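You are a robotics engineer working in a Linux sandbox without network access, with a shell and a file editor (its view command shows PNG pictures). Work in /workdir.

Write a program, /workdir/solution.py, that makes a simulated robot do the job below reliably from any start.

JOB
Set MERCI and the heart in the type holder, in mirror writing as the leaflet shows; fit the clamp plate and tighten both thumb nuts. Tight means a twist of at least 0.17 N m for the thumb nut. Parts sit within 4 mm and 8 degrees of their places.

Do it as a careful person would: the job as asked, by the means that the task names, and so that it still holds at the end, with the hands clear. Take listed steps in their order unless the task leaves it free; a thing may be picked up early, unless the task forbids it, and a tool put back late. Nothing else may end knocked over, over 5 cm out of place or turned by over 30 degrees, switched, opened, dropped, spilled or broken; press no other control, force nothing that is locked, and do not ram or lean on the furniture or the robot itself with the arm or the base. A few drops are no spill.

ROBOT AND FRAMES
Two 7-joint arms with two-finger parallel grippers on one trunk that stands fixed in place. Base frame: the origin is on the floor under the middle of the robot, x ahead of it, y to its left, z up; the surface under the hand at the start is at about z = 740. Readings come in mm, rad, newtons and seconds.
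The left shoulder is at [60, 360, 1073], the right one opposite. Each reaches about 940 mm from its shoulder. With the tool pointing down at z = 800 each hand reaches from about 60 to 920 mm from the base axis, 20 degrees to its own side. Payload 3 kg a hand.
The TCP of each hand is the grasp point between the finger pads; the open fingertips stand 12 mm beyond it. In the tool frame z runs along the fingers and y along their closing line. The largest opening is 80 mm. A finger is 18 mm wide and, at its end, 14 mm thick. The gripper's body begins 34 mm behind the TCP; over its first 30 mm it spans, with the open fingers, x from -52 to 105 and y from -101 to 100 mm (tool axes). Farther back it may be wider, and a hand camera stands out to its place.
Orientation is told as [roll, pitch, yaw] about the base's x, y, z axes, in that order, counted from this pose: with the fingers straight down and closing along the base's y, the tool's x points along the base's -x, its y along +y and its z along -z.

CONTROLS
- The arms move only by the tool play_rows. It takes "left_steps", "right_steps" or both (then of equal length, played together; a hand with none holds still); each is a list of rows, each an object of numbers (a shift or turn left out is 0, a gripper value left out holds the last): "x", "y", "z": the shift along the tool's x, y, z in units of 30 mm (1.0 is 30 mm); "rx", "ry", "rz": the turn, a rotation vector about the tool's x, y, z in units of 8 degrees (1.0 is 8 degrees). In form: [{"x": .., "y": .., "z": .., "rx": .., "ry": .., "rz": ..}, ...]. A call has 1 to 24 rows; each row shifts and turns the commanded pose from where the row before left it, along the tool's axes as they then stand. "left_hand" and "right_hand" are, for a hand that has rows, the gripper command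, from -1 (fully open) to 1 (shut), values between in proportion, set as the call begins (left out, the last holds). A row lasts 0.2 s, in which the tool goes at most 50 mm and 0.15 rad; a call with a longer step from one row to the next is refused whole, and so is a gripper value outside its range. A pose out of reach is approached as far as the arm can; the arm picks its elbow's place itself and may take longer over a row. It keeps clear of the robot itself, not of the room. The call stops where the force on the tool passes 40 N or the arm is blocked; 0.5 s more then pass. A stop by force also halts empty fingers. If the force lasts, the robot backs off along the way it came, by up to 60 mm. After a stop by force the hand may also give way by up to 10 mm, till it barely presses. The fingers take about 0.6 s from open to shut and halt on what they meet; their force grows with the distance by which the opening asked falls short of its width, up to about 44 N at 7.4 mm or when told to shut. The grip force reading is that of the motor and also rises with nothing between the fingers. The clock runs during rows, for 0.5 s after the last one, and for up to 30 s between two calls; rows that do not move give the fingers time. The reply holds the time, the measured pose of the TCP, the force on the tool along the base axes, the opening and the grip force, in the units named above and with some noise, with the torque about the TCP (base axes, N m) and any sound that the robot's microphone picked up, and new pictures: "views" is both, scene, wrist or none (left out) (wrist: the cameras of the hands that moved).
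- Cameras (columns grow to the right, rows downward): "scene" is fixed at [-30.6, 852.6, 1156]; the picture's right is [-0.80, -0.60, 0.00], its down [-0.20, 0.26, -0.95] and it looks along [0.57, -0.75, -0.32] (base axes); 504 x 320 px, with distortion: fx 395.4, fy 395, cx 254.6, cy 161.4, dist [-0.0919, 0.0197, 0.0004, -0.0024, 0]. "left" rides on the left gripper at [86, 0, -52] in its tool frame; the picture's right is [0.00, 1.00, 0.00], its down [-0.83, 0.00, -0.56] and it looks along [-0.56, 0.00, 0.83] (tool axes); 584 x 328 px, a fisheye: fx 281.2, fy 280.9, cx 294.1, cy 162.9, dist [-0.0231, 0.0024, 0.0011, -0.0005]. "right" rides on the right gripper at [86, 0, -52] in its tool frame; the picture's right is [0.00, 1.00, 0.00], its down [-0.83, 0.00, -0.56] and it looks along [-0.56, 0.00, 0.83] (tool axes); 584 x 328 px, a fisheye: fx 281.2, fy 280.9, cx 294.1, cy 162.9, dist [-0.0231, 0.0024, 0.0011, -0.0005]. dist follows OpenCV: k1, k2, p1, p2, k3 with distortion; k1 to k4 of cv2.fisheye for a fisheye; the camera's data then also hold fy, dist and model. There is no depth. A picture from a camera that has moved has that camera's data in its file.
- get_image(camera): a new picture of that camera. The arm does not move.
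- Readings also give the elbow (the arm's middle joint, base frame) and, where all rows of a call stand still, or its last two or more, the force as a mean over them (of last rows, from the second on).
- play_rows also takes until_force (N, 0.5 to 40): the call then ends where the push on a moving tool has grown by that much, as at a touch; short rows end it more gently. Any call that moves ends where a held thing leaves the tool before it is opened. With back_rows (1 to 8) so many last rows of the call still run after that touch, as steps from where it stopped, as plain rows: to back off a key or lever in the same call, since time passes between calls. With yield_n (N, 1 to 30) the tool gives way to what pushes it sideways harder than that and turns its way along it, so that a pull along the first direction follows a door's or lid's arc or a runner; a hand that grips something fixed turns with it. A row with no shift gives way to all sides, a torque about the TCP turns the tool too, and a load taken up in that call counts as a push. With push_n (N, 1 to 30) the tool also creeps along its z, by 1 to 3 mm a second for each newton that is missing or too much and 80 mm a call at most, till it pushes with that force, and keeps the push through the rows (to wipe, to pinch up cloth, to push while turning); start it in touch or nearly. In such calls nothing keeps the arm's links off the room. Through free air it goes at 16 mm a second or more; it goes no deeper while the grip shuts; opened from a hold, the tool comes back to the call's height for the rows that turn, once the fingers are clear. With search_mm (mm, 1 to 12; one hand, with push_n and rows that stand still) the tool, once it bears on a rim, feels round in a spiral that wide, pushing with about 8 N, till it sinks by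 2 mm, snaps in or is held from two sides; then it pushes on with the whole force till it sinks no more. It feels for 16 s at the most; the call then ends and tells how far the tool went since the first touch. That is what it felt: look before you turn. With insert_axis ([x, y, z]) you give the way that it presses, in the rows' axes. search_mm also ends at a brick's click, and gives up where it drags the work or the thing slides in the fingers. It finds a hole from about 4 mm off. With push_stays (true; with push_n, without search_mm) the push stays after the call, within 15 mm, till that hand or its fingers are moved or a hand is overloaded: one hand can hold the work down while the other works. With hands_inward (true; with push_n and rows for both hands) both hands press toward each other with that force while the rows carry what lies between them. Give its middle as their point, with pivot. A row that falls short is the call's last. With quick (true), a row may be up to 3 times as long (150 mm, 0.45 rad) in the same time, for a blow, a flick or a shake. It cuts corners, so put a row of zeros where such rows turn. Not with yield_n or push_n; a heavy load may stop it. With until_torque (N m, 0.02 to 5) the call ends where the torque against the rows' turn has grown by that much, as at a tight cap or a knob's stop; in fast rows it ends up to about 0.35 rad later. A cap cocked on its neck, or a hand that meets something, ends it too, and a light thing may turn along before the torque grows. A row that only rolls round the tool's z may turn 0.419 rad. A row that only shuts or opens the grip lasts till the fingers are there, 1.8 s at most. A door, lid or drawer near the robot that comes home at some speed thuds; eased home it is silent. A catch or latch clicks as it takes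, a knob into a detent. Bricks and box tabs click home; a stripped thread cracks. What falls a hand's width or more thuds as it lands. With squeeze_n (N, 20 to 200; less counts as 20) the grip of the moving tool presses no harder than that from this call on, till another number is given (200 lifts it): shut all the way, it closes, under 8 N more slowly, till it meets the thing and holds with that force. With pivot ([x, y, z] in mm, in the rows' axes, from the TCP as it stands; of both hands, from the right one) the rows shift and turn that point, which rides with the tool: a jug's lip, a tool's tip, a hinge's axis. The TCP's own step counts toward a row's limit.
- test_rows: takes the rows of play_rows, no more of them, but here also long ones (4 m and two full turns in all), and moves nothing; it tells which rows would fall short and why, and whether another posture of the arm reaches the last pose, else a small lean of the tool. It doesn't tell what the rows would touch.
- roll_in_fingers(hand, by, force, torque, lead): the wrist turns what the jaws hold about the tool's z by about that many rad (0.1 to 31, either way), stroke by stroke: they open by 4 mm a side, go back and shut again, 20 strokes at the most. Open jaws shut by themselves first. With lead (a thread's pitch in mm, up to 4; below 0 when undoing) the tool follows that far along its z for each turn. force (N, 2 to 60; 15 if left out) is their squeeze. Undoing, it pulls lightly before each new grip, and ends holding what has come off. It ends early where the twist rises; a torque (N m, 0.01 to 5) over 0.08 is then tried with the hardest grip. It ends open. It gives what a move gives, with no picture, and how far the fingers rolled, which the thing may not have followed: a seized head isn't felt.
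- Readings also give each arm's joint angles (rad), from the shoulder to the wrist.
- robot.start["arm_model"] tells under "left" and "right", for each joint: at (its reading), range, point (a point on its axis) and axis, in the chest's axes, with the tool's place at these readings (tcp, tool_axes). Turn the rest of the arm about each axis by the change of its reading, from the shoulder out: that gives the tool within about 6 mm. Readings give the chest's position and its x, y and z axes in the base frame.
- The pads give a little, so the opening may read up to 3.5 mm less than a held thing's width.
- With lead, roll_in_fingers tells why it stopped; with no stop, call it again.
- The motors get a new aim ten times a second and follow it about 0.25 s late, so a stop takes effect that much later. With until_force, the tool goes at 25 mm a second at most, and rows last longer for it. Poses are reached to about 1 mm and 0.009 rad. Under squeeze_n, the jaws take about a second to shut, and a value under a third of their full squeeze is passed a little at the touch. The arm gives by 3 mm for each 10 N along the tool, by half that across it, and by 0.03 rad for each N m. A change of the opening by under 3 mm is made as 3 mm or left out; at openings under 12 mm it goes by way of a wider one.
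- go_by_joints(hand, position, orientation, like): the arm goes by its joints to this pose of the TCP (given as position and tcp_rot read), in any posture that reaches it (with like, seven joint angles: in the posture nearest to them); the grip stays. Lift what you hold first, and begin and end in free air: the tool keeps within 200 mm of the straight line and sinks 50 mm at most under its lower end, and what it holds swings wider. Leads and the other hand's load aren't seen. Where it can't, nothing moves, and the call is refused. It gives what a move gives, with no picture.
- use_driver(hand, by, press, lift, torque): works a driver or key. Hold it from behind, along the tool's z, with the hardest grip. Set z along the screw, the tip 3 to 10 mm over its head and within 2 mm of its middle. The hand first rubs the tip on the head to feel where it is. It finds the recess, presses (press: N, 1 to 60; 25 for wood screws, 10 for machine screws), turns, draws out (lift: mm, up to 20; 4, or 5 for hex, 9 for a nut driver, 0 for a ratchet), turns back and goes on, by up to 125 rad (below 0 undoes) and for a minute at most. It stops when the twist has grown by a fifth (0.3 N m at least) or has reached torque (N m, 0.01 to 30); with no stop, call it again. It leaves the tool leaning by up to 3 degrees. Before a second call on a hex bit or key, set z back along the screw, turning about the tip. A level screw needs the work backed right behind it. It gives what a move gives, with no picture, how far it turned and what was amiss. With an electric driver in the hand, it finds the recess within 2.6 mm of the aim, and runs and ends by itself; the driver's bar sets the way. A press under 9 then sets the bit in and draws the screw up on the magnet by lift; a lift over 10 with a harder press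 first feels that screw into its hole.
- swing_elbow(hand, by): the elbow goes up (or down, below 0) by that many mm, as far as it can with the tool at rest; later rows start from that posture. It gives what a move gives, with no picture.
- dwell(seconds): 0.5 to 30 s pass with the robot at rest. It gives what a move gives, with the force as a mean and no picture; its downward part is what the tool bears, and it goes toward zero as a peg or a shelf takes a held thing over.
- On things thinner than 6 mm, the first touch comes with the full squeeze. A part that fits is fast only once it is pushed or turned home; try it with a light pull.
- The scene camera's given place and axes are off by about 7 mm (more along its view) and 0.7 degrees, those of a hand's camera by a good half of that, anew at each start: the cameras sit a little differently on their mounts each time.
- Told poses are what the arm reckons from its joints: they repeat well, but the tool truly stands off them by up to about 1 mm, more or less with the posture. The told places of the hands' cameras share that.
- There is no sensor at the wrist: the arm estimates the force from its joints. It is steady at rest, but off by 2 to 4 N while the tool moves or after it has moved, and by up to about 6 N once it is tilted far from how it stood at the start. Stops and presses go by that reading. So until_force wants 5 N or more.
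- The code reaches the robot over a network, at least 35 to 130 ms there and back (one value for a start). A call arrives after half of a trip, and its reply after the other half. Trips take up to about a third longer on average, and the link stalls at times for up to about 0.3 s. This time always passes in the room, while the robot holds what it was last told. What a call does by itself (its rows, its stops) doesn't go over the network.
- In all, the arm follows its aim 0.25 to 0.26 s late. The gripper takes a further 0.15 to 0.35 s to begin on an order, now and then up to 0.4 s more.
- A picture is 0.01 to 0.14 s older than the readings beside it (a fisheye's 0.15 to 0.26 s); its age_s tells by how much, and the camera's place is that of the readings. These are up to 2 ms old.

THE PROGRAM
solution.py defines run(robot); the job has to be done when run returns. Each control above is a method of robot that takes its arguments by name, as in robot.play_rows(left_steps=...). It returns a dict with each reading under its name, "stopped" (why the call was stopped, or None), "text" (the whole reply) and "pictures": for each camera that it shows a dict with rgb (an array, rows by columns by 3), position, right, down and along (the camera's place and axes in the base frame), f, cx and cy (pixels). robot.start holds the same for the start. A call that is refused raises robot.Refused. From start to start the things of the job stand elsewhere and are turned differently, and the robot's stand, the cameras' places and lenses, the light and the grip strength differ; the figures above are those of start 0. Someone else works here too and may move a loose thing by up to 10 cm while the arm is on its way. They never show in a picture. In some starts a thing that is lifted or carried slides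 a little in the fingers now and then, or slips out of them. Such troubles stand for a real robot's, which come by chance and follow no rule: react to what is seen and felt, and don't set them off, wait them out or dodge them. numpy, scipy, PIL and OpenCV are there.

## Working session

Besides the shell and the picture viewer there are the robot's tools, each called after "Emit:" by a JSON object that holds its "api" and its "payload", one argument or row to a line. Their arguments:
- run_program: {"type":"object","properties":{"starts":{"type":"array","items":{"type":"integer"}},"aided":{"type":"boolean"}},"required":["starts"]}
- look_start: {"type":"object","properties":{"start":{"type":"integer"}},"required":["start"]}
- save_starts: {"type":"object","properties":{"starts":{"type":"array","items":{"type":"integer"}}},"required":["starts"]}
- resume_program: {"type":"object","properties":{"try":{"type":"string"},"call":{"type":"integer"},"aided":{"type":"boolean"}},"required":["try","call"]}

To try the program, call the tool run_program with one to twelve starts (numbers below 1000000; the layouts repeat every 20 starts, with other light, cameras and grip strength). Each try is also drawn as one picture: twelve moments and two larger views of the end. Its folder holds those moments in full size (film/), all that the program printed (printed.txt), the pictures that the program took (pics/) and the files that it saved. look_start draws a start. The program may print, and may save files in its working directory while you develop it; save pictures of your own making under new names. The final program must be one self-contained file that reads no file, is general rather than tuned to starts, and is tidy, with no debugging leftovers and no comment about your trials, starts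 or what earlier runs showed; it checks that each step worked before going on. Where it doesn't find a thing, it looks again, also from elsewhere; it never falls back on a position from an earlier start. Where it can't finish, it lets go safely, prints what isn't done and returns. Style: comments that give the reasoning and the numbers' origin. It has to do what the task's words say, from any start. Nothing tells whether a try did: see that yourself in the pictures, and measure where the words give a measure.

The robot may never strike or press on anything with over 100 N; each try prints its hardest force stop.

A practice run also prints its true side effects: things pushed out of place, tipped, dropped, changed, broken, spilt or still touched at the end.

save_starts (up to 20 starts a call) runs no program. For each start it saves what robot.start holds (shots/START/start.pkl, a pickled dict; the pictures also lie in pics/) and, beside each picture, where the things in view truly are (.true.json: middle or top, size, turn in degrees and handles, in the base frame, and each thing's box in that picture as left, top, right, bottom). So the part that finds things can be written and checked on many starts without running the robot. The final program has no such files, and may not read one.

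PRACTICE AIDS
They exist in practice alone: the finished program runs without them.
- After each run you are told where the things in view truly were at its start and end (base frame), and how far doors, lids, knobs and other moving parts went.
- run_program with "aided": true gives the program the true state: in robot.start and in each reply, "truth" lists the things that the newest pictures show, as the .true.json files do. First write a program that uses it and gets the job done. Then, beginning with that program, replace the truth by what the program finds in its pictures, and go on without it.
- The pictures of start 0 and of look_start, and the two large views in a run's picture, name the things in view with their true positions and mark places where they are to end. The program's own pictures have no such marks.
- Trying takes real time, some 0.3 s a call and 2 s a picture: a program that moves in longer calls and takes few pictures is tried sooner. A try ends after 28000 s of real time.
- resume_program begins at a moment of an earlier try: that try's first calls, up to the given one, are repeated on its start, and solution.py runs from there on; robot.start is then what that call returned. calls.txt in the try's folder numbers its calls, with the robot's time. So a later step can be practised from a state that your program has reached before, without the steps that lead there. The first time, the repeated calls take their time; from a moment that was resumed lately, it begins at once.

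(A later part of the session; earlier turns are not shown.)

```bash
cd /workdir && cat src/30_things.py src/35_parts.py
```

```text
# ----------------------------------------------------------------------------- the things

# All sizes were measured in close pictures and by touch. Every frame has its origin in the thing's underside.

# The holder: x runs along the slot, y toward the handle.
SLOT_LENGTH, SLOT_FLOOR, RIM, STUD_X, STUD_TIP = 96.0, 12.0, 19.5, 68.5, 35.0
HOLDER = Shape([Box((-86, 86), (-23.75, 23.75), (0, RIM)), Box((-4, 4), (23, 55), (6, 14)), Box((-10, 10), (50, 126), (0, 20))]
               + [Box((x - 3, x + 3), (-3, 3), (RIM, STUD_TIP)) for x in (-STUD_X, STUD_X)],
               [rectangle(86, 23.75, RIM), rectangle(48.1, 12.9, RIM)], 3.0)
ROW = Box((-50, 50), (-14, 14), (SLOT_FLOOR, 41))       # round the slot and the stamps in it
HOLDER_PATTERN = {
    "other": ([(-86, 86, -23, 23)], [(-86, 86, 27, 42), (-86, 86, -42, -27), (-110, -89, -30, 30), (89, 110, -30, 30)]),
    "brown": ([(-7, 7, 58, 120)], [(-26, -14, 58, 120), (14, 26, 58, 120)])}

PLATE_THICKNESS, RIB_TOP = 5.0, 14.0
PLATE = Shape([Box(x, y, (0, PLATE_THICKNESS))
               for x, y in (((-84, 84), (10, 20)), ((-84, 84), (-20, -10)), ((-84, -48.5), (-20, 20)), ((48.5, 84), (-20, 20)))],
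              [line for z in (0, PLATE_THICKNESS) for line in (rectangle(84, 20, z), rectangle(48.5, 10, z)[::-1])], dark=True)
RIBS = Box((-60, 60), (-32, 32), (-RIB_TOP, -1))     # round the two that carry it on its rest
# The plate is black, but grey where it mirrors a lamp.
PLATE_PATTERN = dict.fromkeys(("dark", "grey"), (
    [(-84, 84, 10, 20), (-84, 84, -20, -10), (-84, -49, -10, 10), (49, 84, -10, 10)],
    [(-44, 44, -6, 6), (-84, 84, 25, 33), (-84, 84, -33, -25), (-100, -88, -20, 20), (88, 100, -20, 20)]))

# A leaflet is an A3 sheet that leans back on a stand; its frame lies in the middle of its lower edge.
SHEET = frame(roll=63.2)
LEAFLET = Shape([Box((-210, 210), (0, 297), (-130, 0), SHEET)],
                [apply(SHEET, [(-210, 200, 0), (-210, 0, 0), (210, 0, 0), (210, 200, 0)])], 8.0)
LEAFLET_PATTERN = {"paper": ([(-210, 210, 3, 24)], [(-210, 210, -20, -3), (-240, -214, 0, 24), (214, 240, 0, 24)])}


def pads(gap):
    """The edges of the black finger pads that the hand's own camera sees, in tool axes."""
    lines = []
    for side in (1, -1):
        for line in ([(8.8, 9.4, -3.5), (8.8, 9.3, 9)], [(8.8, 8, 9.9), (8.8, 2.5, 9.8)], [(-9.2, 2.5, -4.9), (-9.2, 8, -4.9)]):
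            lines.append([(x, side * (gap / 2 + y), z) for x, y, z in line][::side])
    return Shape([], lines, 1.0, dark=True)


def calibrate(eye, views):
    """Correct a camera's mount by the finger pads in its views, and tell what share of their edges fits.

    This ties the camera to the true fingers, which is what counts for gripping and fitting. It takes two
    different openings to tell the pads' distance from how much blur widens them.
    """
    best, best_mount = 0.0, eye.told
    # The told mount is off by up to 9 mm, which is 25 px at the pads: so the fit may need another beginning.
    for shift in sorted(itertools.product((-10, -5, 0, 5, 10), repeat=3), key=np.linalg.norm):
        eye.mount = eye.told @ frame(shift)
        for reach in (14, 10, 7, 5, 4, 3, 2, 2):
            # The turn, up to 0.6 degrees, is freed once the pads are near; they don't show that about the closing line.
            leeway = np.r_[5, 5, 5, 1e-5, [0.004 if reach < 6 else 1e-5] * 2, 0.5]
            found = [Edges(pads(view.gap), view.tool, view, reach, on_hand=True) for view in views]
            terms = [(np.c_[e.by_mount, np.ones(e.count)], e, 0.6 * reach) for e in found]
            eye.mount = eye.mount @ nudge(solve(terms, np.r_[step_between(eye.told, eye.mount), 0], leeway))
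        if agreement(found) > best:
            best, best_mount = agreement(found), eye.mount
        if best > 0.95:
            break
    eye.mount = best_mount
    return best

# ----------------------------------------------------------------------------- stamps and nuts

# A stamp's x runs across its letter and y up the letter. It stands on a foot 24 mm deep; its body is 18 mm deep.
WIDTHS = {"M": 19.0, "E": 12.0, "R": 14.0, "C": 15.5, "I": 11.0, "heart": 21.0, "A": 18.0, "L": 10.0}
FOOT, FACE, LETTER_TOP = 8.0, 27.5, 29.0
NUT_RADIUS, NUT_HEIGHT = 12.0, 11.0

# The middle lines of the strokes, 2.5 mm wide, as they show on the faces: mirrored.
STROKES = {
    "M": [[(-7.2, -6.4), (-7.2, 6.4), (0, -2.4), (7.2, 6.4), (7.2, -6.4)]],
    "E": [[(-4, 6.4), (4, 6.4), (4, -6.4), (-4, -6.4)], [(4, 0), (-2.6, 0)]],
    "R": [[(4.7, -6.4), (4.7, 6.4), (-1.5, 6.4), (-3.7, 5.2), (-4.5, 2.8), (-3.7, 0.6), (-1.5, -0.5), (4.7, -0.5)],
          [(-0.5, -0.5), (-4.7, -6.4)]],
    "C": [[(6 * np.cos(a) - 0.4, 6.4 * np.sin(a)) for a in np.radians(range(-140, 141, 20))]],
    "I": [[(0, -6.4), (0, 6.4)], [(-2.7, 6.4), (2.7, 6.4)], [(-2.7, -6.4), (2.7, -6.4)]],
    "heart": [[(side * x, y) for x, y in ((0, -5.6), (5.8, 0.3), (7, 2.7), (6.2, 5.3), (4, 6.4), (2.2, 5.7), (0, 3.2))]
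              for side in (1, -1)],
    "A": [[(-6.7, -6.4), (0, 6.4), (6.7, -6.4)], [(-4, -2), (4, -2)]],
    "L": [[(2.2, 6.4), (2.2, -6.4), (-2.8, -6.4)]],
}


def stamp_shape(half):
    foot, ledge, waist, face = (rectangle(half, *size) for size in ((12, 0), (12, FOOT), (9, FOOT), (9, FACE)))
    return Shape([Box((-half, half), (-12, 12), (0, FOOT)), Box((-half, half), (-9, 9), (FOOT, FACE))],
                 [foot, ledge, face, *zip(foot[1:], ledge[1:]), *zip(waist[1:], face[1:])], 1.5)


SHAPES = {kind: stamp_shape(width / 2) for kind, width in WIDTHS.items()}
SHAPES["nut"] = Shape([Box((-11.5, 11.5), (-4.8, 4.8), (0, NUT_HEIGHT), frame(yaw=yaw)) for yaw in (0, 45, 90, 135)],
                      [circle(NUT_RADIUS, 0), circle(NUT_RADIUS, NUT_HEIGHT), circle(3, NUT_HEIGHT)], 1.2,
                      hulls=[np.vstack([circle(NUT_RADIUS, 0), circle(NUT_RADIUS, NUT_HEIGHT)])])
SHAPES["plate"] = PLATE


def marking(kind):
    """Points on a thing's top and how bright each should be: a cream letter on black, or a nut's dark hole."""
    scale, half = 10, 12
    canvas = np.zeros((2 * half * scale,) * 2, np.uint8)
    x, y = np.indices(canvas.shape)[::-1] / scale - half
    if kind == "nut":
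        canvas[np.hypot(x, y) > 3] = 255
        inside, z = np.hypot(x, y) < 7, NUT_HEIGHT
    else:
        lines = [np.int32(np.round(scale * (np.array(line) + half))) for line in STROKES[kind]]
        cv2.polylines(canvas, lines, False, 255, int(2.5 * scale))
        if kind == "heart":
            cv2.fillPoly(canvas, lines, 255)
        inside, z = (np.abs(x) < WIDTHS[kind] / 2 - 0.4) & (np.abs(y) < 8.6), LETTER_TOP - 0.6
    chosen = inside & (np.indices(canvas.shape) % 6 == 0).all(0)
    return np.c_[x[chosen], y[chosen], np.full(chosen.sum(), z)], cv2.GaussianBlur(canvas, (0, 0), 0.5 * scale)[chosen] / 255


MARKINGS = {kind: marking(kind) for kind in [*WIDTHS, "nut"]}


class Patch:
    """The piece of a view round a place, to compare stamps and nuts with. Known neighbours count neither way."""

    def __init__(self, view, place, neighbours):
        self.view, self.origin, self.to_camera = view, view.origin, inverse(view.camera)
        self.scale = view.eye.focal[0] / np.linalg.norm(place - view.origin)
        half = int(34 * self.scale)
        self.corner = np.round(view.project(place)) - half
        self.pixels = self.corner + np.indices((2 * half + 1,) * 2).T
        behind = apply(view.camera, 1000 * view.eye.rays(self.pixels))
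        self.shown = sample(view.part, self.pixels)
        self.face = np.dstack([sample(view.tones, self.pixels)[..., 0], view.sees(behind)]).astype(np.float32)
        # Brass that glares is bleached, so what is overexposed tells nothing either.
        glare = (sample(view.rgb[..., 0], self.pixels) > 248) & (self.shown < 0.9)
        self.seen = view.sees(behind, neighbours) & ~glare
        self.gain = ((2 * self.shown - 1) * self.seen).astype(np.float32)

    def project(self, pose, points):
        return self.view.eye.pixels(apply(self.to_camera @ pose, points)) - self.corner

    def middle(self, place):
        """The middle of the blot nearest to a place."""
        pixel = self.view.project(place)
        for _ in range(6):
            weights = self.shown * self.seen * (np.linalg.norm(self.pixels - pixel, axis=-1) < 19 * self.scale) + 1e-6
            pixel = np.tensordot(weights, self.pixels, 2) / weights.sum()
        return pixel

    def outline(self, kind, pose):
        mask = np.zeros(self.gain.shape, np.uint8)
        shape = SHAPES[kind]
        # Blur widens a blot by about 3 %.
        for corners in self.project(pose, shape.middle + 1.03 * (shape.hulls - shape.middle)):
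            cv2.fillConvexPoly(mask, cv2.convexHull(np.int32(16 * corners)), 1, cv2.LINE_4, 4)
        return mask

    def covered(self, kind, pose):
        """What an outline covers of the blot, less what it covers of the background; a part shows about 500 mm2."""
        return float(np.vdot(self.gain, self.outline(kind, pose))) / self.scale ** 2 / 500

    def likeness(self, kind, pose):
        """Shared over joint area of an outline and of the blot in and just round it."""
        inside = self.outline(kind, pose)
        near = cv2.dilate(inside, np.ones((int(8 * self.scale) | 1,) * 2))
        return np.sum(self.shown * self.seen * inside) / (np.sum(np.maximum(self.shown, inside) * self.seen * near) + 1)

    def marked(self, kind, pose):
        """Correlation of a thing's marking with what shows there, and how squarely the camera sees that."""
        facing = ramp(unit(self.origin - apply(pose, (0, 0, FACE / 2))) @ pose[:3, 2], 0.5, 0.7)
        points, bright = MARKINGS[kind]
        shown, weights = sample(self.face, self.project(pose, points)).T
        if not facing or weights.mean() < 0.5:
            return 0.0, 0.0
        a, b = (values - values @ weights / weights.sum() for values in (shown, bright))
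        return (a * b) @ weights / np.sqrt((a * a) @ weights * ((b * b) @ weights) + 1e-9), facing


def marking_match(kind, pose, patches):
    values, weights = np.array([patch.marked(kind, pose) for patch in patches]).T
    return values @ weights / max(1, weights.sum())


def coverage(kind, pose, patches):
    return sum(patch.covered(kind, pose) for patch in patches) / len(patches)


def merit(kind, pose, patches):
    """Outline and marking together. The square keeps chance matches of a marking, up to 0.4, from counting much."""
    marked = marking_match(kind, pose, patches)
    return coverage(kind, pose, patches) + 0.5 * marked * abs(marked)


# Which shifts and turns are free, along and about x, y and z.
ALL, SLIDING, LEVEL = (1, 1, 1, 1, 1, 1), (1, 1, 0, 0, 0, 1), (1, 1, 1, 0, 0, 1)


def climb(score, kind, pose, patches, sizes, free=ALL, axes=np.eye(4)):
    """Shift and turn a thing along the free ones of some axes, in steps of the given sizes, while its score grows."""
    best = score(kind, pose, patches)
    own = np.kron(np.eye(2), axes[:3, :3].T @ pose[:3, :3])
    # It turns about its middle or about its top; the latter keeps a marking that fits in place.
    middle = SHAPES[kind].middle
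    for size in sizes:
        moves = [frame(pivot) @ nudge(sign * step) @ frame(-pivot)
                 for step in np.diag([size] * 3 + [size / 14] * 3)[np.array(free, bool)] @ own for sign in (1, -1)
                 for pivot in ([middle, 2 * middle] if step[3:].any() else [middle])]
        for _ in range(8):
            before = best
            for move in moves:
                value = score(kind, pose @ move, patches)
                if value > best:
                    best, pose = value, pose @ move
            if best - before < 1e-3:
                break
    return best, kind, pose


def rested(kind, pose):
    """The nearest pose, with the same middle, in which a thing can rest on level ground."""
    # On its front or back a stamp is tilted by 8 degrees, since its foot stands out.
    sides = circle(1, 0) if kind == "nut" else [(1, 0, 0), (-1, 0, 0), (0, 0.99, -0.14), (0, -0.99, -0.14)]
    up = max(np.vstack([UP, -UP, sides]) @ pose[:3, :3].T, key=lambda way: way[2])
    middle = apply(pose, SHAPES[kind].middle)
    turn = unit(np.cross(up, UP)) * np.arccos(min(1, up[2] / np.linalg.norm(up)))
    return frame(middle) @ nudge(np.r_[0, 0, 0, turn]) @ frame(-middle) @ pose


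def resting(kind, turn):
    """A turned thing, shifted so that it touches the origin's level with its middle over the origin."""
    part = Part(kind, turn)
    return frame((*-part.centre[:2], -part.bottom)) @ turn


class Part:
    """A loose thing with its pose and the close views that it was found in."""

    def __init__(self, kind, pose, views=()):
        self.kind, self.pose, self.views = kind, pose, list(views)
        self.shape = SHAPES[kind]
        self.likeness = self.marked = 0.0

    @property
    def centre(self):
        return apply(self.pose, self.shape.middle)

    @property
    def bottom(self):
        return apply(self.pose, self.shape.hulls)[..., 2].min()

    @property
    def named(self):
        """Whether its kind is certain. The outline of a stamp that hides its face tells only about how wide it is."""
        return self.kind not in WIDTHS or self.marked > 0.65

    @property
    def hidden(self):
        """Whether it is a stamp that has to be stood up before its letter can be read."""
        return not self.named and tilt_of(self.pose) > 30

    def boxes(self, grown=0.0):
        return self.shape.at(self.pose, grown)

    def refit(self, views, neighbours, free=SLIDING, axes=np.eye(4)):
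        """Correct the pose along the free axes, and tell whether the views show the thing there."""
        if self.kind == "plate":
            self.pose, self.likeness = align([PLATE], self.pose, views, np.where(free, ANYHOW, 1e-5), (14, 9, 5, 3, 2), neighbours)
            return self.likeness > 0.6
        patches = [Patch(view, self.centre, neighbours) for view in views]
        _, _, self.pose = climb(merit, self.kind, self.pose, patches, (1.6, 0.8, 0.4, 0.2), free, axes)
        self.likeness = min(patch.likeness(self.kind, self.pose) for patch in patches)
        self.marked = marking_match(self.kind, self.pose, patches)
        return self.likeness + 0.3 * max(0, self.marked) > 0.8

    def settle(self, levels, neighbours):
        """Put a thing that is nearly on one of the levels exactly on it; two views tell height only to 2 mm."""
        lift = min(np.array(levels) - self.bottom, key=abs)
        self.pose = frame((0, 0, lift if abs(lift) < 3.1 else 0)) @ self.pose
        return self.refit(self.views, neighbours)


def meeting_point(patches, place):
    """The point nearest to the rays through the blot's middle in all views."""
    normal, side = 0.01 * np.eye(3), 0.01 * place
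    for patch in patches:
        ray = patch.view.camera[:3, :3] @ patch.view.eye.rays(patch.middle(place))
        across = np.eye(3) - np.outer(ray, ray)
        normal, side = normal + across, side + across @ patch.origin
    return np.linalg.solve(normal, side)


def best_of(entries, count):
    return sorted(entries, key=lambda entry: -entry[0])[:count]


def recognise(views, place, neighbours):
    """The stamp or nut near a place that best explains two or more close views.

    A narrow, a middling and a wide stamp are tried on their foot, side, front and face, and a nut flat and
    on its rim, each at every turn. Into the outlines that fit best go all letters, both ways round.
    """
    patches = [Patch(view, place, neighbours) for view in views]
    centre = meeting_point(patches, place)

    def turned(kinds, rest, yaws):
        poses = [(kind, frame(centre, yaw) @ rest @ frame(-SHAPES[kind].middle)) for kind in kinds for yaw in yaws]
        return best_of([(coverage(kind, pose, patches), kind, pose) for kind, pose in poses], 1)[0][1:]

    outlines = [climb(coverage, *turned(("I", "C", "heart"), rest, range(first, first + 90, 15)), patches, (1.6, 0.8))
                for rest, period in ((frame(), 180), (frame(pitch=90), 360), (frame(roll=98), 360), (frame(roll=180), 180))
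                for first in range(0, period, 90)]
    fits = [climb(merit, *turned(["nut"], rest, range(0, 180, 15)), patches, (1.6, 0.8)) for rest in (frame(), frame(roll=90))]
    for _, _, pose in best_of(outlines, 3):
        fits += [climb(merit, kind, pose @ frame(yaw=yaw), patches, (1.0,), LEVEL, pose)
                 for kind in WIDTHS for yaw in (0, 180)]
    fits = [climb(merit, *fit[1:], patches, (1.6, 0.8, 0.4)) for fit in best_of(fits, 5)]
    # Most things rest flat; one is taken to lean on something only where that fits clearly better.
    resting = [climb(merit, kind, rested(kind, pose), patches, (1.6, 0.8, 0.4), LEVEL) for _, kind, pose in fits]
    _, kind, pose = best_of(resting + [(value - 0.06, kind, pose) for value, kind, pose in fits], 1)[0]
    if kind == "nut" and pose[2, 2] < 0:
        pose = pose @ frame((0, 0, NUT_HEIGHT), roll=180)
    return Part(kind, pose, views)
```

```bash
cd /workdir && cat src/40_arm.py src/50_bench.py
```

```text
# ----------------------------------------------------------------------------- the arms

# The hand in tool axes, from its description and from its outline in the other hand's camera.
FINGERTIP = 12.0
HAND_BODY = [
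    Box((-24, 24), (-102, 102), (-155, -34)),
    Box((-52, -30), (-16, 16), (-80, -44)),                                     # housing opposite the camera
    Box((-13, 13), (-14, 14), (-13, 13), frame((92, 0, -64), pitch=-34)),       # camera
    Box((26, 80), (-6, 6), (-98, -66)),                                         # its stalk
]
HAND_POINTS = np.vstack([box.surface(12) for box in HAND_BODY])
# The left hand's waiting place, which the right one mirrors: well above the leaflets, which are 265 mm high.
PARKED = (340, 670, 1120, 20, 0, 0)


def finger_boxes(gap):
    """Both fingers at an opening: 14.5 mm thick at the tip, spreading to 27 mm at the root."""
    boxes = []
    for half_width, inner, outer, z in ((9, 0, 14.5, (-8, FINGERTIP)), (10, 8, 20, (-16, -8)), (11, 8, 27, (-34, -16))):
        for side in (-1, 1):
            boxes.append(Box((-half_width, half_width), sorted(side * (gap / 2 + np.array([inner, outer]))), z))
    return boxes


def hand_points(gap, load=()):
    """Points on the hand, its fingers and the boxes (in tool axes) that it carries."""
    return np.vstack([HAND_POINTS] + [box.surface(4.5) for box in finger_boxes(gap)]
                     + [box.surface(8) for box in load])


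def between(a, b, shift, turn):
    """Waypoints from just after a up to b, at most shift mm and turn degrees apart."""
    count = max(1, int(np.ceil(max(np.linalg.norm(b[:3] - a[:3]) / shift, np.linalg.norm(b[3:] - a[3:]) / turn))))
    return [a + (b - a) * i / count for i in range(1, count + 1)]


def along_path(start, path, shift, turn):
    ways = []
    for a, b in zip([start] + list(path), path):
        ways += between(a, b, shift, turn)
    return ways


def rows_through(start, ways):
    """play_rows steps (units of 30 mm and 8 degrees, in tool axes) that lead through waypoints."""
    rows, last = [], tool_frame(start)
    for way in ways:
        pose = tool_frame(way)
        step = inverse(last) @ pose
        turn = Rotation.from_matrix(step[:3, :3]).as_rotvec(degrees=True)
        rows.append(dict(zip(("x", "y", "z", "rx", "ry", "rz"), np.r_[step[:3, 3] / 30, turn / 8].tolist())))
        last = pose
    return rows


def raised(way, by):
    return way + [0, 0, by, 0, 0, 0]


def turned(way, by):
    return way + [0, 0, 0, by, 0, 0]


def lifted(way, points, extra=0.0):
    """A waypoint raised till the hand's points pass over all but the leaflets: a stamp in the holder is 41 mm high."""
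    return raised(way, max(0, TABLE + 48 + extra - apply(tool_frame(way), points)[:, 2].min()))


class Arm:
    """One arm: its readings, its motions and its camera."""

    # Link lengths from arm_model: shoulder to elbow, elbow to wrist, wrist to the hand's axis, and on to the TCP.
    UPPER, FOREARM, CRANK, HAND = 326.6, 392.8, 88.0, 207.0
    FOREARM_BEND = np.arctan2(82.5, 384)
    MAX_ROWS = 24

    def __init__(self, robot, side):
        self.robot, self.side, self.reply = robot, side, robot.start
        self.sign = 1 if side == "left" else -1
        model = robot.start["arm_model"][side]
        self.shoulder = np.array(robot.start["chest position"]) + model["point"][0]
        self.twist_range = np.degrees(model["range"][6])
        self.aim = waypoint(self.pose)
        self.opening = 80.0
        self.load = []
        self.eye = Eye(self.pose, robot.start["pictures"][side])
        self.calibrated = False
        self.parked_joints = None

    def reading(self, name):
        return np.array(self.reply[f"{self.side}_{name}"])

    @property
    def pose(self):
        roll, pitch, yaw = np.degrees(self.reading("tcp_rot"))
        return tool_frame(np.r_[self.reading("position"), yaw, pitch, roll])

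    @property
    def where(self):
        return waypoint(self.pose, self.aim[3])

    @property
    def gap(self):
        return float(self.reading("finger_gap"))

    @property
    def points(self):
        return hand_points(self.gap, self.load)

    def mirrored(self, way):
        """This arm's counterpart of a waypoint of the left arm."""
        return np.array(way, float) * (1, self.sign, 1, self.sign, 1, self.sign)

    # -- what the arm can reach

    def posture(self, way):
        """Elbow, wrist, wrist bend and last joint's angle with the elbow up, which the arm prefers."""
        pose = tool_frame(way)
        axis = pose[:3, 2]
        head = pose[:3, 3] - self.HAND * axis
        back = (self.shoulder - head) * [1, 1, 0]
        for _ in range(4):
            back = unit(back - (back @ axis) * axis)
            wrist = head + self.CRANK * back
            span = np.linalg.norm(wrist - self.shoulder)
            out = (wrist - self.shoulder) / span
            over = unit(UP - out[2] * out)
            angle = np.arccos(np.clip((span ** 2 + self.FOREARM ** 2 - self.UPPER ** 2)
                                      / (2 * span * self.FOREARM), -1, 1))
            forearm = np.cos(angle + self.FOREARM_BEND) * out - np.sin(angle + self.FOREARM_BEND) * over
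            # The small second term keeps the wrist's hinge defined where hand and forearm line up.
            hinge = np.cross(forearm, axis)
            plane = np.cross(over, out)
            hinge = unit(hinge * np.sign(hinge @ plane) + 0.1 * plane)
            back = np.cross(hinge, axis)
        elbow = wrist - self.FOREARM * (np.cos(angle) * out - np.sin(angle) * over)
        bend = np.degrees(np.arctan2(-forearm @ back, forearm @ axis))
        twist = -np.degrees(np.arctan2(np.cross(back, pose[:3, 0]) @ axis, back @ pose[:3, 0]))
        rough = way[3] - self.bearing(way)
        return elbow, wrist, bend, self.sign * (rough + wrap(twist - rough))

    def bearing(self, way):
        return np.degrees(np.arctan2(way[1] - self.shoulder[1], way[0] - self.shoulder[0]))

    def strain(self, way):
        """0 for an easy pose, over 1 where the elbow would have to swing far out, infinite out of reach."""
        _, wrist, bend, twist = self.posture(way)
        span = np.linalg.norm(wrist - self.shoulder)
        spare = min(twist - self.twist_range[0], self.twist_range[1] - twist)
        # The elbow is straight at a span of 719 mm and folded to its stop at 213 mm.
        if not 140 < span < 705 or spare < -15 or bend < -30:
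            return np.inf
        # Far across the body the shoulder joints come to their stops.
        return max(0, (span - 660) / 60) + max(0, (290 - span) / 70) + max(0, (20 - spare) / 20) \
            + max(0, (15 - bend) / 20) + max(0, (-55 - self.sign * self.bearing(way)) / 12)

    def ways_for(self, pose):
        """The waypoints, a whole turn apart, that give a tool pose; the easiest first."""
        way = waypoint(pose)
        ways = [turned(way, by) for by in (-360, 0, 360)]
        ways = [(self.strain(w), i, w) for i, w in enumerate(ways) if abs(w[3] - self.bearing(w)) < 260]
        return [w for strain, _, w in sorted(ways) if strain < np.inf]

    def clearance(self, ways, obstacles, points, give_up=0.0):
        """Least distance of the hand's points, the wrist and the forearm from the obstacles."""
        least = np.inf
        for way in ways:
            pose = tool_frame(way)
            elbow, wrist, _, _ = self.posture(way)
            hand = apply(pose, points)
            # The links are about 50 mm in radius; 10 mm more allow for another place of the elbow.
            links = np.vstack([apply(pose, [(0, 0, -z) for z in (160, 207, 245)]), np.linspace(wrist, elbow, 6)])
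            for box in obstacles:
                least = min(least, box.distance(links).min() - 60)
                if box.distance(way[:3]) < 200:
                    least = min(least, box.distance(hand).min())
            if least < give_up:
                break
        return least

    def reaches(self, path):
        """Ask the robot whether it can follow a path from here, clear of itself."""
        rows = rows_through(self.aim, along_path(self.aim, path, 400, 60))
        if len(rows) > self.MAX_ROWS:
            return False
        try:
            return "fall short" not in self.robot.test_rows(**{f"{self.side}_steps": rows})["text"]
        except self.robot.Refused:
            return False

    def route(self, start, goal, obstacles, points):
        """Free paths to a goal, the shortest first: up, across and down, by way of one more point if need be."""
        if self.clearance([goal], obstacles, points) < 0:
            return
        options = []
        for extra in (0, 70, 160, 290):
            a, b = lifted(start, points, extra), lifted(goal, points, extra)
            options.append([a, b])
            for dx, dy in itertools.product((0, -70, 70, -150, 150), (0, -120, 120)):
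                via = (a + b) / 2 + [dx, dy, 0, 0, 0, 0]
                options.append([a, via, b])
                options.append([a, np.r_[via[:3], a[3:]], np.r_[via[:3], b[3:]], b])

        def length(path):
            ways = np.array([start] + path + [goal])
            return np.linalg.norm(np.diff(ways[:, :3], axis=0), axis=1).sum() + 30 * len(path)

        allowed = max(1.0, self.strain(start), self.strain(goal)) + 0.8
        # The start itself may be a little too near to something that has been seen since.
        least = min(0, self.clearance([start], obstacles, points))
        for path in sorted(options, key=length):
            ways = along_path(path[0], path[1:], 30, 12)
            if max(map(self.strain, ways)) <= allowed and self.clearance(ways, obstacles, points, least) >= least:
                yield [w for w, before in zip(path, [start] + path) if np.abs(w - before).max() > 0.01] + [goal]

    def path_to(self, goal, obstacles, then=()):
        """A free path from here that the robot agrees to follow, along with some further waypoints."""
        paths = self.route(self.aim, goal, obstacles, self.points)
        return next((path for path in itertools.islice(paths, 6) if self.reaches(path + list(then))), None)

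    # -- motions

    def call(self, control, **arguments):
        try:
            self.reply = getattr(self.robot, control)(**arguments)
        except self.robot.Refused as refusal:
            raise Trouble(f"the robot refused a call ({refusal})")
        return self.reply["stopped"]

    def play(self, rows, **options):
        return self.call("play_rows", **{f"{self.side}_steps": rows}, **options)

    def spread(self, opening, **options):
        """Move the fingers and wait for them."""
        if opening != self.opening:
            self.opening = opening
            self.play([{}], **{f"{self.side}_hand": 1 - opening / 40}, **options)

    def move(self, path, shift=40.0, look=False):
        """Follow waypoints through free air; with look, end at rest and return the camera's view."""
        ways = along_path(self.aim, path, shift, min(8.0, shift / 2))
        # A picture is up to 0.26 s old and the arm 0.25 s late: one more row lets both catch up.
        ways += ways[-1:] * look
        for first in range(0, len(ways), self.MAX_ROWS):
            part = ways[first:first + self.MAX_ROWS]
            last = first + self.MAX_ROWS >= len(ways)
            stopped = self.play(rows_through(self.aim, part), **({"views": "wrist"} if look and last else {}))
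            self.aim = part[-1]
            miss = self.where - self.aim
            if stopped or np.linalg.norm(miss[:3]) > 6 or np.abs(miss[3:]).max() > 3:
                self.aim = self.where
                raise Trouble(f"the {self.side} arm did not get where it was sent ({stopped})")
        # The robot does not tell its commanded pose. Poses scatter evenly about it, so a running
        # mean of the misses keeps the two from drifting apart after stops.
        self.aim = self.aim + 0.25 * miss
        return View(self.eye, self.pose, self.gap, self.reply["pictures"][self.side]) if look else None

    def follow(self, path, look=False):
        view = self.move(path, 25.0 if self.load else 45.0, look)
        # An elbow that had to swing out stays there, where the room and the other arm are in its way.
        if self.reading("elbow")[2] < self.posture(self.aim)[0][2] - 40:
            log("swing", self.side, self.aim, self.reading("elbow"), self.posture(self.aim)[0])
            self.call("swing_elbow", hand=self.side, by=300)
        return view

    def go(self, goal, obstacles, look=False):
        path = self.path_to(goal, obstacles)
        if path is None:
            self.park(obstacles)
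            path = self.path_to(goal, obstacles)
        if path is None:
            raise Trouble(f"the {self.side} arm has no free way")
        return self.follow(path, look)

    def park(self, obstacles):
        """Go to the side and into the usual posture, since the shoulder joints can wind toward their stops."""
        goal = self.mirrored(PARKED)
        self.follow(self.path_to(goal, obstacles) or [np.r_[self.aim[:2], goal[2], self.aim[3:]]])
        if self.parked_joints is None:
            self.parked_joints = self.reading("joint angles")
        if np.abs(self.aim - goal).max() > 5 or np.abs(self.reading("joint angles") - self.parked_joints).max() > 0.5:
            log("unwind", self.side, self.aim, self.reading("joint angles") * 10)
            self.call("go_by_joints", hand=self.side, position=goal[:3].tolist(),
                      orientation=np.radians(goal[:2:-1]).tolist(), like=self.parked_joints.tolist())
            self.aim = waypoint(self.pose)

    def press(self, goal, shift=2.0, force=6.0):
        """Creep toward a goal till something resists, and tell how far short of it the tool is.

        The force estimate wanders by up to 4 N; short rows keep the overshoot of a stop to a few N.
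        """
        ways = between(self.aim, goal, shift, 3.0)
        for first in range(0, len(ways), self.MAX_ROWS):
            part = ways[first:first + self.MAX_ROWS]
            if self.play(rows_through(self.aim, part), until_force=force):
                self.aim = self.where
                break
            self.aim = part[-1]
        return float(np.linalg.norm(self.where[:3] - goal[:3]))

    def rise(self, extra=0.0, look=False):
        """Go straight up, clear of the things on the table."""
        return self.move([lifted(self.aim, self.points, extra)], 15.0, look)

    def viewpoint(self, target, distance, yaw, pitch):
        """The tool pose at which the camera looks straight at a target from a distance."""
        pose = tool_frame([0, 0, 0, yaw, pitch, 0])
        pose[:3, 3] = target - apply(pose @ self.eye.mount, (0, 0, distance))
        return pose


# ----------------------------------------------------------------------------- the table

BOARD = TABLE + 6                                       # the top of the type board and of the plate's rest
LEVELS = (TABLE, BOARD, TABLE + SLOT_FLOOR, TABLE + RIM)

# From the +x end of the slot, every letter's top toward the handle: that is the leaflet's mirror writing.
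WORD = ("M", "E", "R", "C", "I", "heart")
NUTS = ("nut 1", "nut 2")
# A nut slides 4 mm over the stud's tip and then runs down a thread of 1 mm pitch to the plate.
NUT_STARTED, NUT_HOME, PITCH = STUD_TIP - 4, RIM + PLATE_THICKNESS, 1.0


def seats():
    """Where each part is to end in the holder. The letters stand close; the heart has the 3.5 mm that are left over."""
    places, end = {}, SLOT_LENGTH / 2
    for name in WORD[:-1]:
        places[name] = (end - WIDTHS[name] / 2, 0, SLOT_FLOOR)
        end -= WIDTHS[name]
    places[WORD[-1]] = ((end - SLOT_LENGTH / 2) / 2, 0, SLOT_FLOOR)
    places["plate"] = (0, 0, RIM)
    places.update(zip(NUTS, [(x, 0, NUT_HOME) for x in (STUD_X, -STUD_X)]))
    return {name: frame(place) for name, place in places.items()}


SEATS = seats()


def distance_from(boxes, points):
    return np.min([box.distance(points) for box in boxes] + [np.full(np.shape(points)[:-1], np.inf)], 0)


def doubtful(views, points):
    """How many points may lie inside something: they show in the views, but never against the table or over a board."""
    seen, free = np.zeros((2, len(points)), bool)
    for view in views if len(points) else ():
        here, pixels = view.sees(points), view.project(points)
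        seen |= here
        free |= here & (sample(view.table, pixels) + sample(view.wood, pixels) * (points[:, 2] > BOARD + 0.5) > 0.5)
    return int(np.sum(seen & ~free))


class Bench:
    """What is known of the table and of the things on it."""

    def __init__(self, views):
        self.views = views          # the latest survey
        self.holder = None
        self.ribs = []
        self.fitted = {}            # the parts in the holder, by the names of their seats
        self.loose = []             # the other parts that have been recognised
        self.spots = []             # places with something of brass that has not been looked at closely
        self.clutter = []           # and those where it was neither a stamp nor a nut
        points = grid((120, 600), (-500, 500), TABLE)
        self.front = points[0, np.argmax(np.median(chart(views, points, "table"), 0) > 0), 0]
        # The table is 700 mm deep. A wall stands behind it, and reels 60 mm high along its last 130 mm.
        self.fixtures = [Box((self.front + depth, 1500), (-1500, 1500), (0, top))
                         for depth, top in ((-10, TABLE), (555, TABLE + 70), (680, 2000))]
        self.leaflets = []
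        for score, pose in match(views, grid((self.front + 250, self.front + 560), (-1150, 1150), TABLE),
                                 LEAFLET_PATTERN, np.arange(-130, -49, 2.5)):
            if score > 0.5 and all(apart(pose, other) > 400 for other in self.leaflets):
                self.leaflets.append(align([LEAFLET], pose, views, ON_LEVEL)[0])
        self.fixtures += [box for pose in self.leaflets for box in LEAFLET.at(pose, 14)]

    def area(self, z):
        return grid((self.front - 20, self.front + 600), (-800, 800), z)

    @property
    def known(self):
        return [*self.fitted.values(), *self.loose]

    def move_holder(self, pose):
        for part in self.fitted.values():
            part.pose = pose @ inverse(self.holder) @ part.pose
        self.holder = pose

    def parts(self, but=None, grown=0.0):
        return [box for part in self.known if part is not but for box in part.boxes(grown)]

    def neighbours(self, place, but=None):
        """The boxes of known things that can show right beside a place."""
        return [box for box in self.parts(but, 0.8) + HOLDER.at(self.holder, 1.0)[1:3] if box.distance(place) < 80]

    def obstacles(self, but=None, margin=2.0):
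        unknown = [Box((-16, 16), (-16, 16), (0, 36), frame((*spot[:2], TABLE))) for spot in self.spots + self.clutter]
        if self.holder is None:
            return self.fixtures
        return self.fixtures + self.ribs + HOLDER.at(self.holder, margin) + self.parts(but, margin) + unknown + [
            # The work places to either side hold things up to 140 mm high, 730 mm or more from the holder.
            Box((0, 1500), y + self.holder[1, 3], (0, TABLE + 160)) for y in np.array([(-2000, -680), (680, 2000)])]

    def fit_holder(self, views, plated, hidden):
        """The holder's pose in close views, and the share of its edges that show there."""
        hidden = self.parts(self.fitted.get("plate")) + list(hidden)
        # The plate's edges run right beside the holder's, so both are fitted together.
        plate = PLATE.moved(SEATS["plate"])
        # Only its short ends show a shift along the slot, so the fit also begins 8 mm to either side.
        fits = [align([HOLDER] + plated * [plate], self.holder @ frame((x, 0, 0)), views, ON_LEVEL, (12, 8, 5, 3, 2), hidden)
                for x in (0, -8, 8)]
        pose, share = max(fits, key=lambda fit: fit[1] - 0.01 * apart(fit[0], self.holder))
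        if plated:
            # The plate has some play across the row.
            pose, _ = align([HOLDER], pose, views, ON_LEVEL * (0.003, 1, 1, 1, 1, 1), (3, 2), hidden + plate.at(pose, 0.8))
        return pose, share

    def holder_places(self):
        """Where the holder may be, the likeliest first. It is on the work place before the robot, and moves little."""
        points = grid((self.front, self.front + 560), (-420, 420), TABLE + 16)
        places = [(score + 0.2 * (self.holder is not None and apart(pose, self.holder) < 130), pose)
                  for score, pose in match(self.views, points, HOLDER_PATTERN, range(0, 360, 5))]
        return [pose for _, pose in best_of(places, 3)]

    def plate_places(self):
        """Where the plate may be, the likeliest first: on its rest, on the table or on top of the stamps."""
        places = [(score, frame((0, 0, z)) @ pose) for z in (RIB_TOP, 0, SLOT_FLOOR + LETTER_TOP)
                  for score, pose in match(self.views, self.area(TABLE + z + PLATE_THICKNESS), PLATE_PATTERN, range(0, 180, 5))[:2]]
        return [pose for _, pose in best_of(places, 4)]

    def find_spots(self):
        """Forget the parts that the survey no longer shows in their place, and list the other small yellow things."""
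        self.loose = [part for part in self.loose
                      if part.kind == "plate" or chart(self.views, part.centre[None, None], "part")[0, 0] > 0]
        known = HOLDER.at(self.holder)[1:3]
        known += [box for part in self.known if part.kind != "plate" for box in part.boxes()]
        radius = np.linalg.norm(grid((-27, 28), (-27, 28), 0), axis=-1)
        disc, ring = radius < 7, (radius > 20) & (radius < 28)
        kernel = (disc / disc.sum() - ring / ring.sum()).astype(np.float32) / 2
        self.spots, self.clutter = [], []
        # The lower plane cuts whatever lies on the table or on a board, the upper one what lies on the holder.
        for z, reach in ((TABLE + 10, 620), (TABLE + 27, 15)):
            points = self.area(z)
            yellow = chart(self.views, points, "yellow")
            yellow[distance_from(known, points) < 8] = -1
            for at in peaks(cv2.filter2D(yellow, -1, kernel, borderType=cv2.BORDER_REPLICATE), 0.4, 12):
                place = points[at]
                if HOLDER.at(self.holder)[0].distance(place) < reach and distance_from(self.fixtures[1:], place) > -4 \
                        and all(np.hypot(*(place - spot)[:2]) > 17 for spot in self.spots):
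                    self.spots.append(place)
        self.spots.sort(key=lambda spot: np.linalg.norm(spot - self.holder[:3, 3]))

    def free_places(self, but):
        """Places on the bare table with room all round for the hand, some way apart, near the holder first."""
        points = self.area(TABLE)
        things = self.obstacles(but)[1:] + [box for pose in self.leaflets for box in LEAFLET.at(pose, 60)]
        bare = (chart(self.views, points, "table") > 0.3) & (distance_from(things, points + 10 * UP) > 0)
        room = CELL * cv2.distanceTransform(np.pad(bare, 1).astype(np.uint8), cv2.DIST_L2, 5)[1:-1, 1:-1]
        score = np.minimum(room, 75) - 0.1 * np.linalg.norm(points - self.holder[:3, 3], axis=-1) - 1000 * (room < 42)
        places = []
        while len(places) < 10 and score.max() > -500:
            places.append(points[np.unravel_index(np.argmax(score), score.shape)])
            score[np.linalg.norm(points - places[-1], axis=-1) < 70] = -1000
        return places
```

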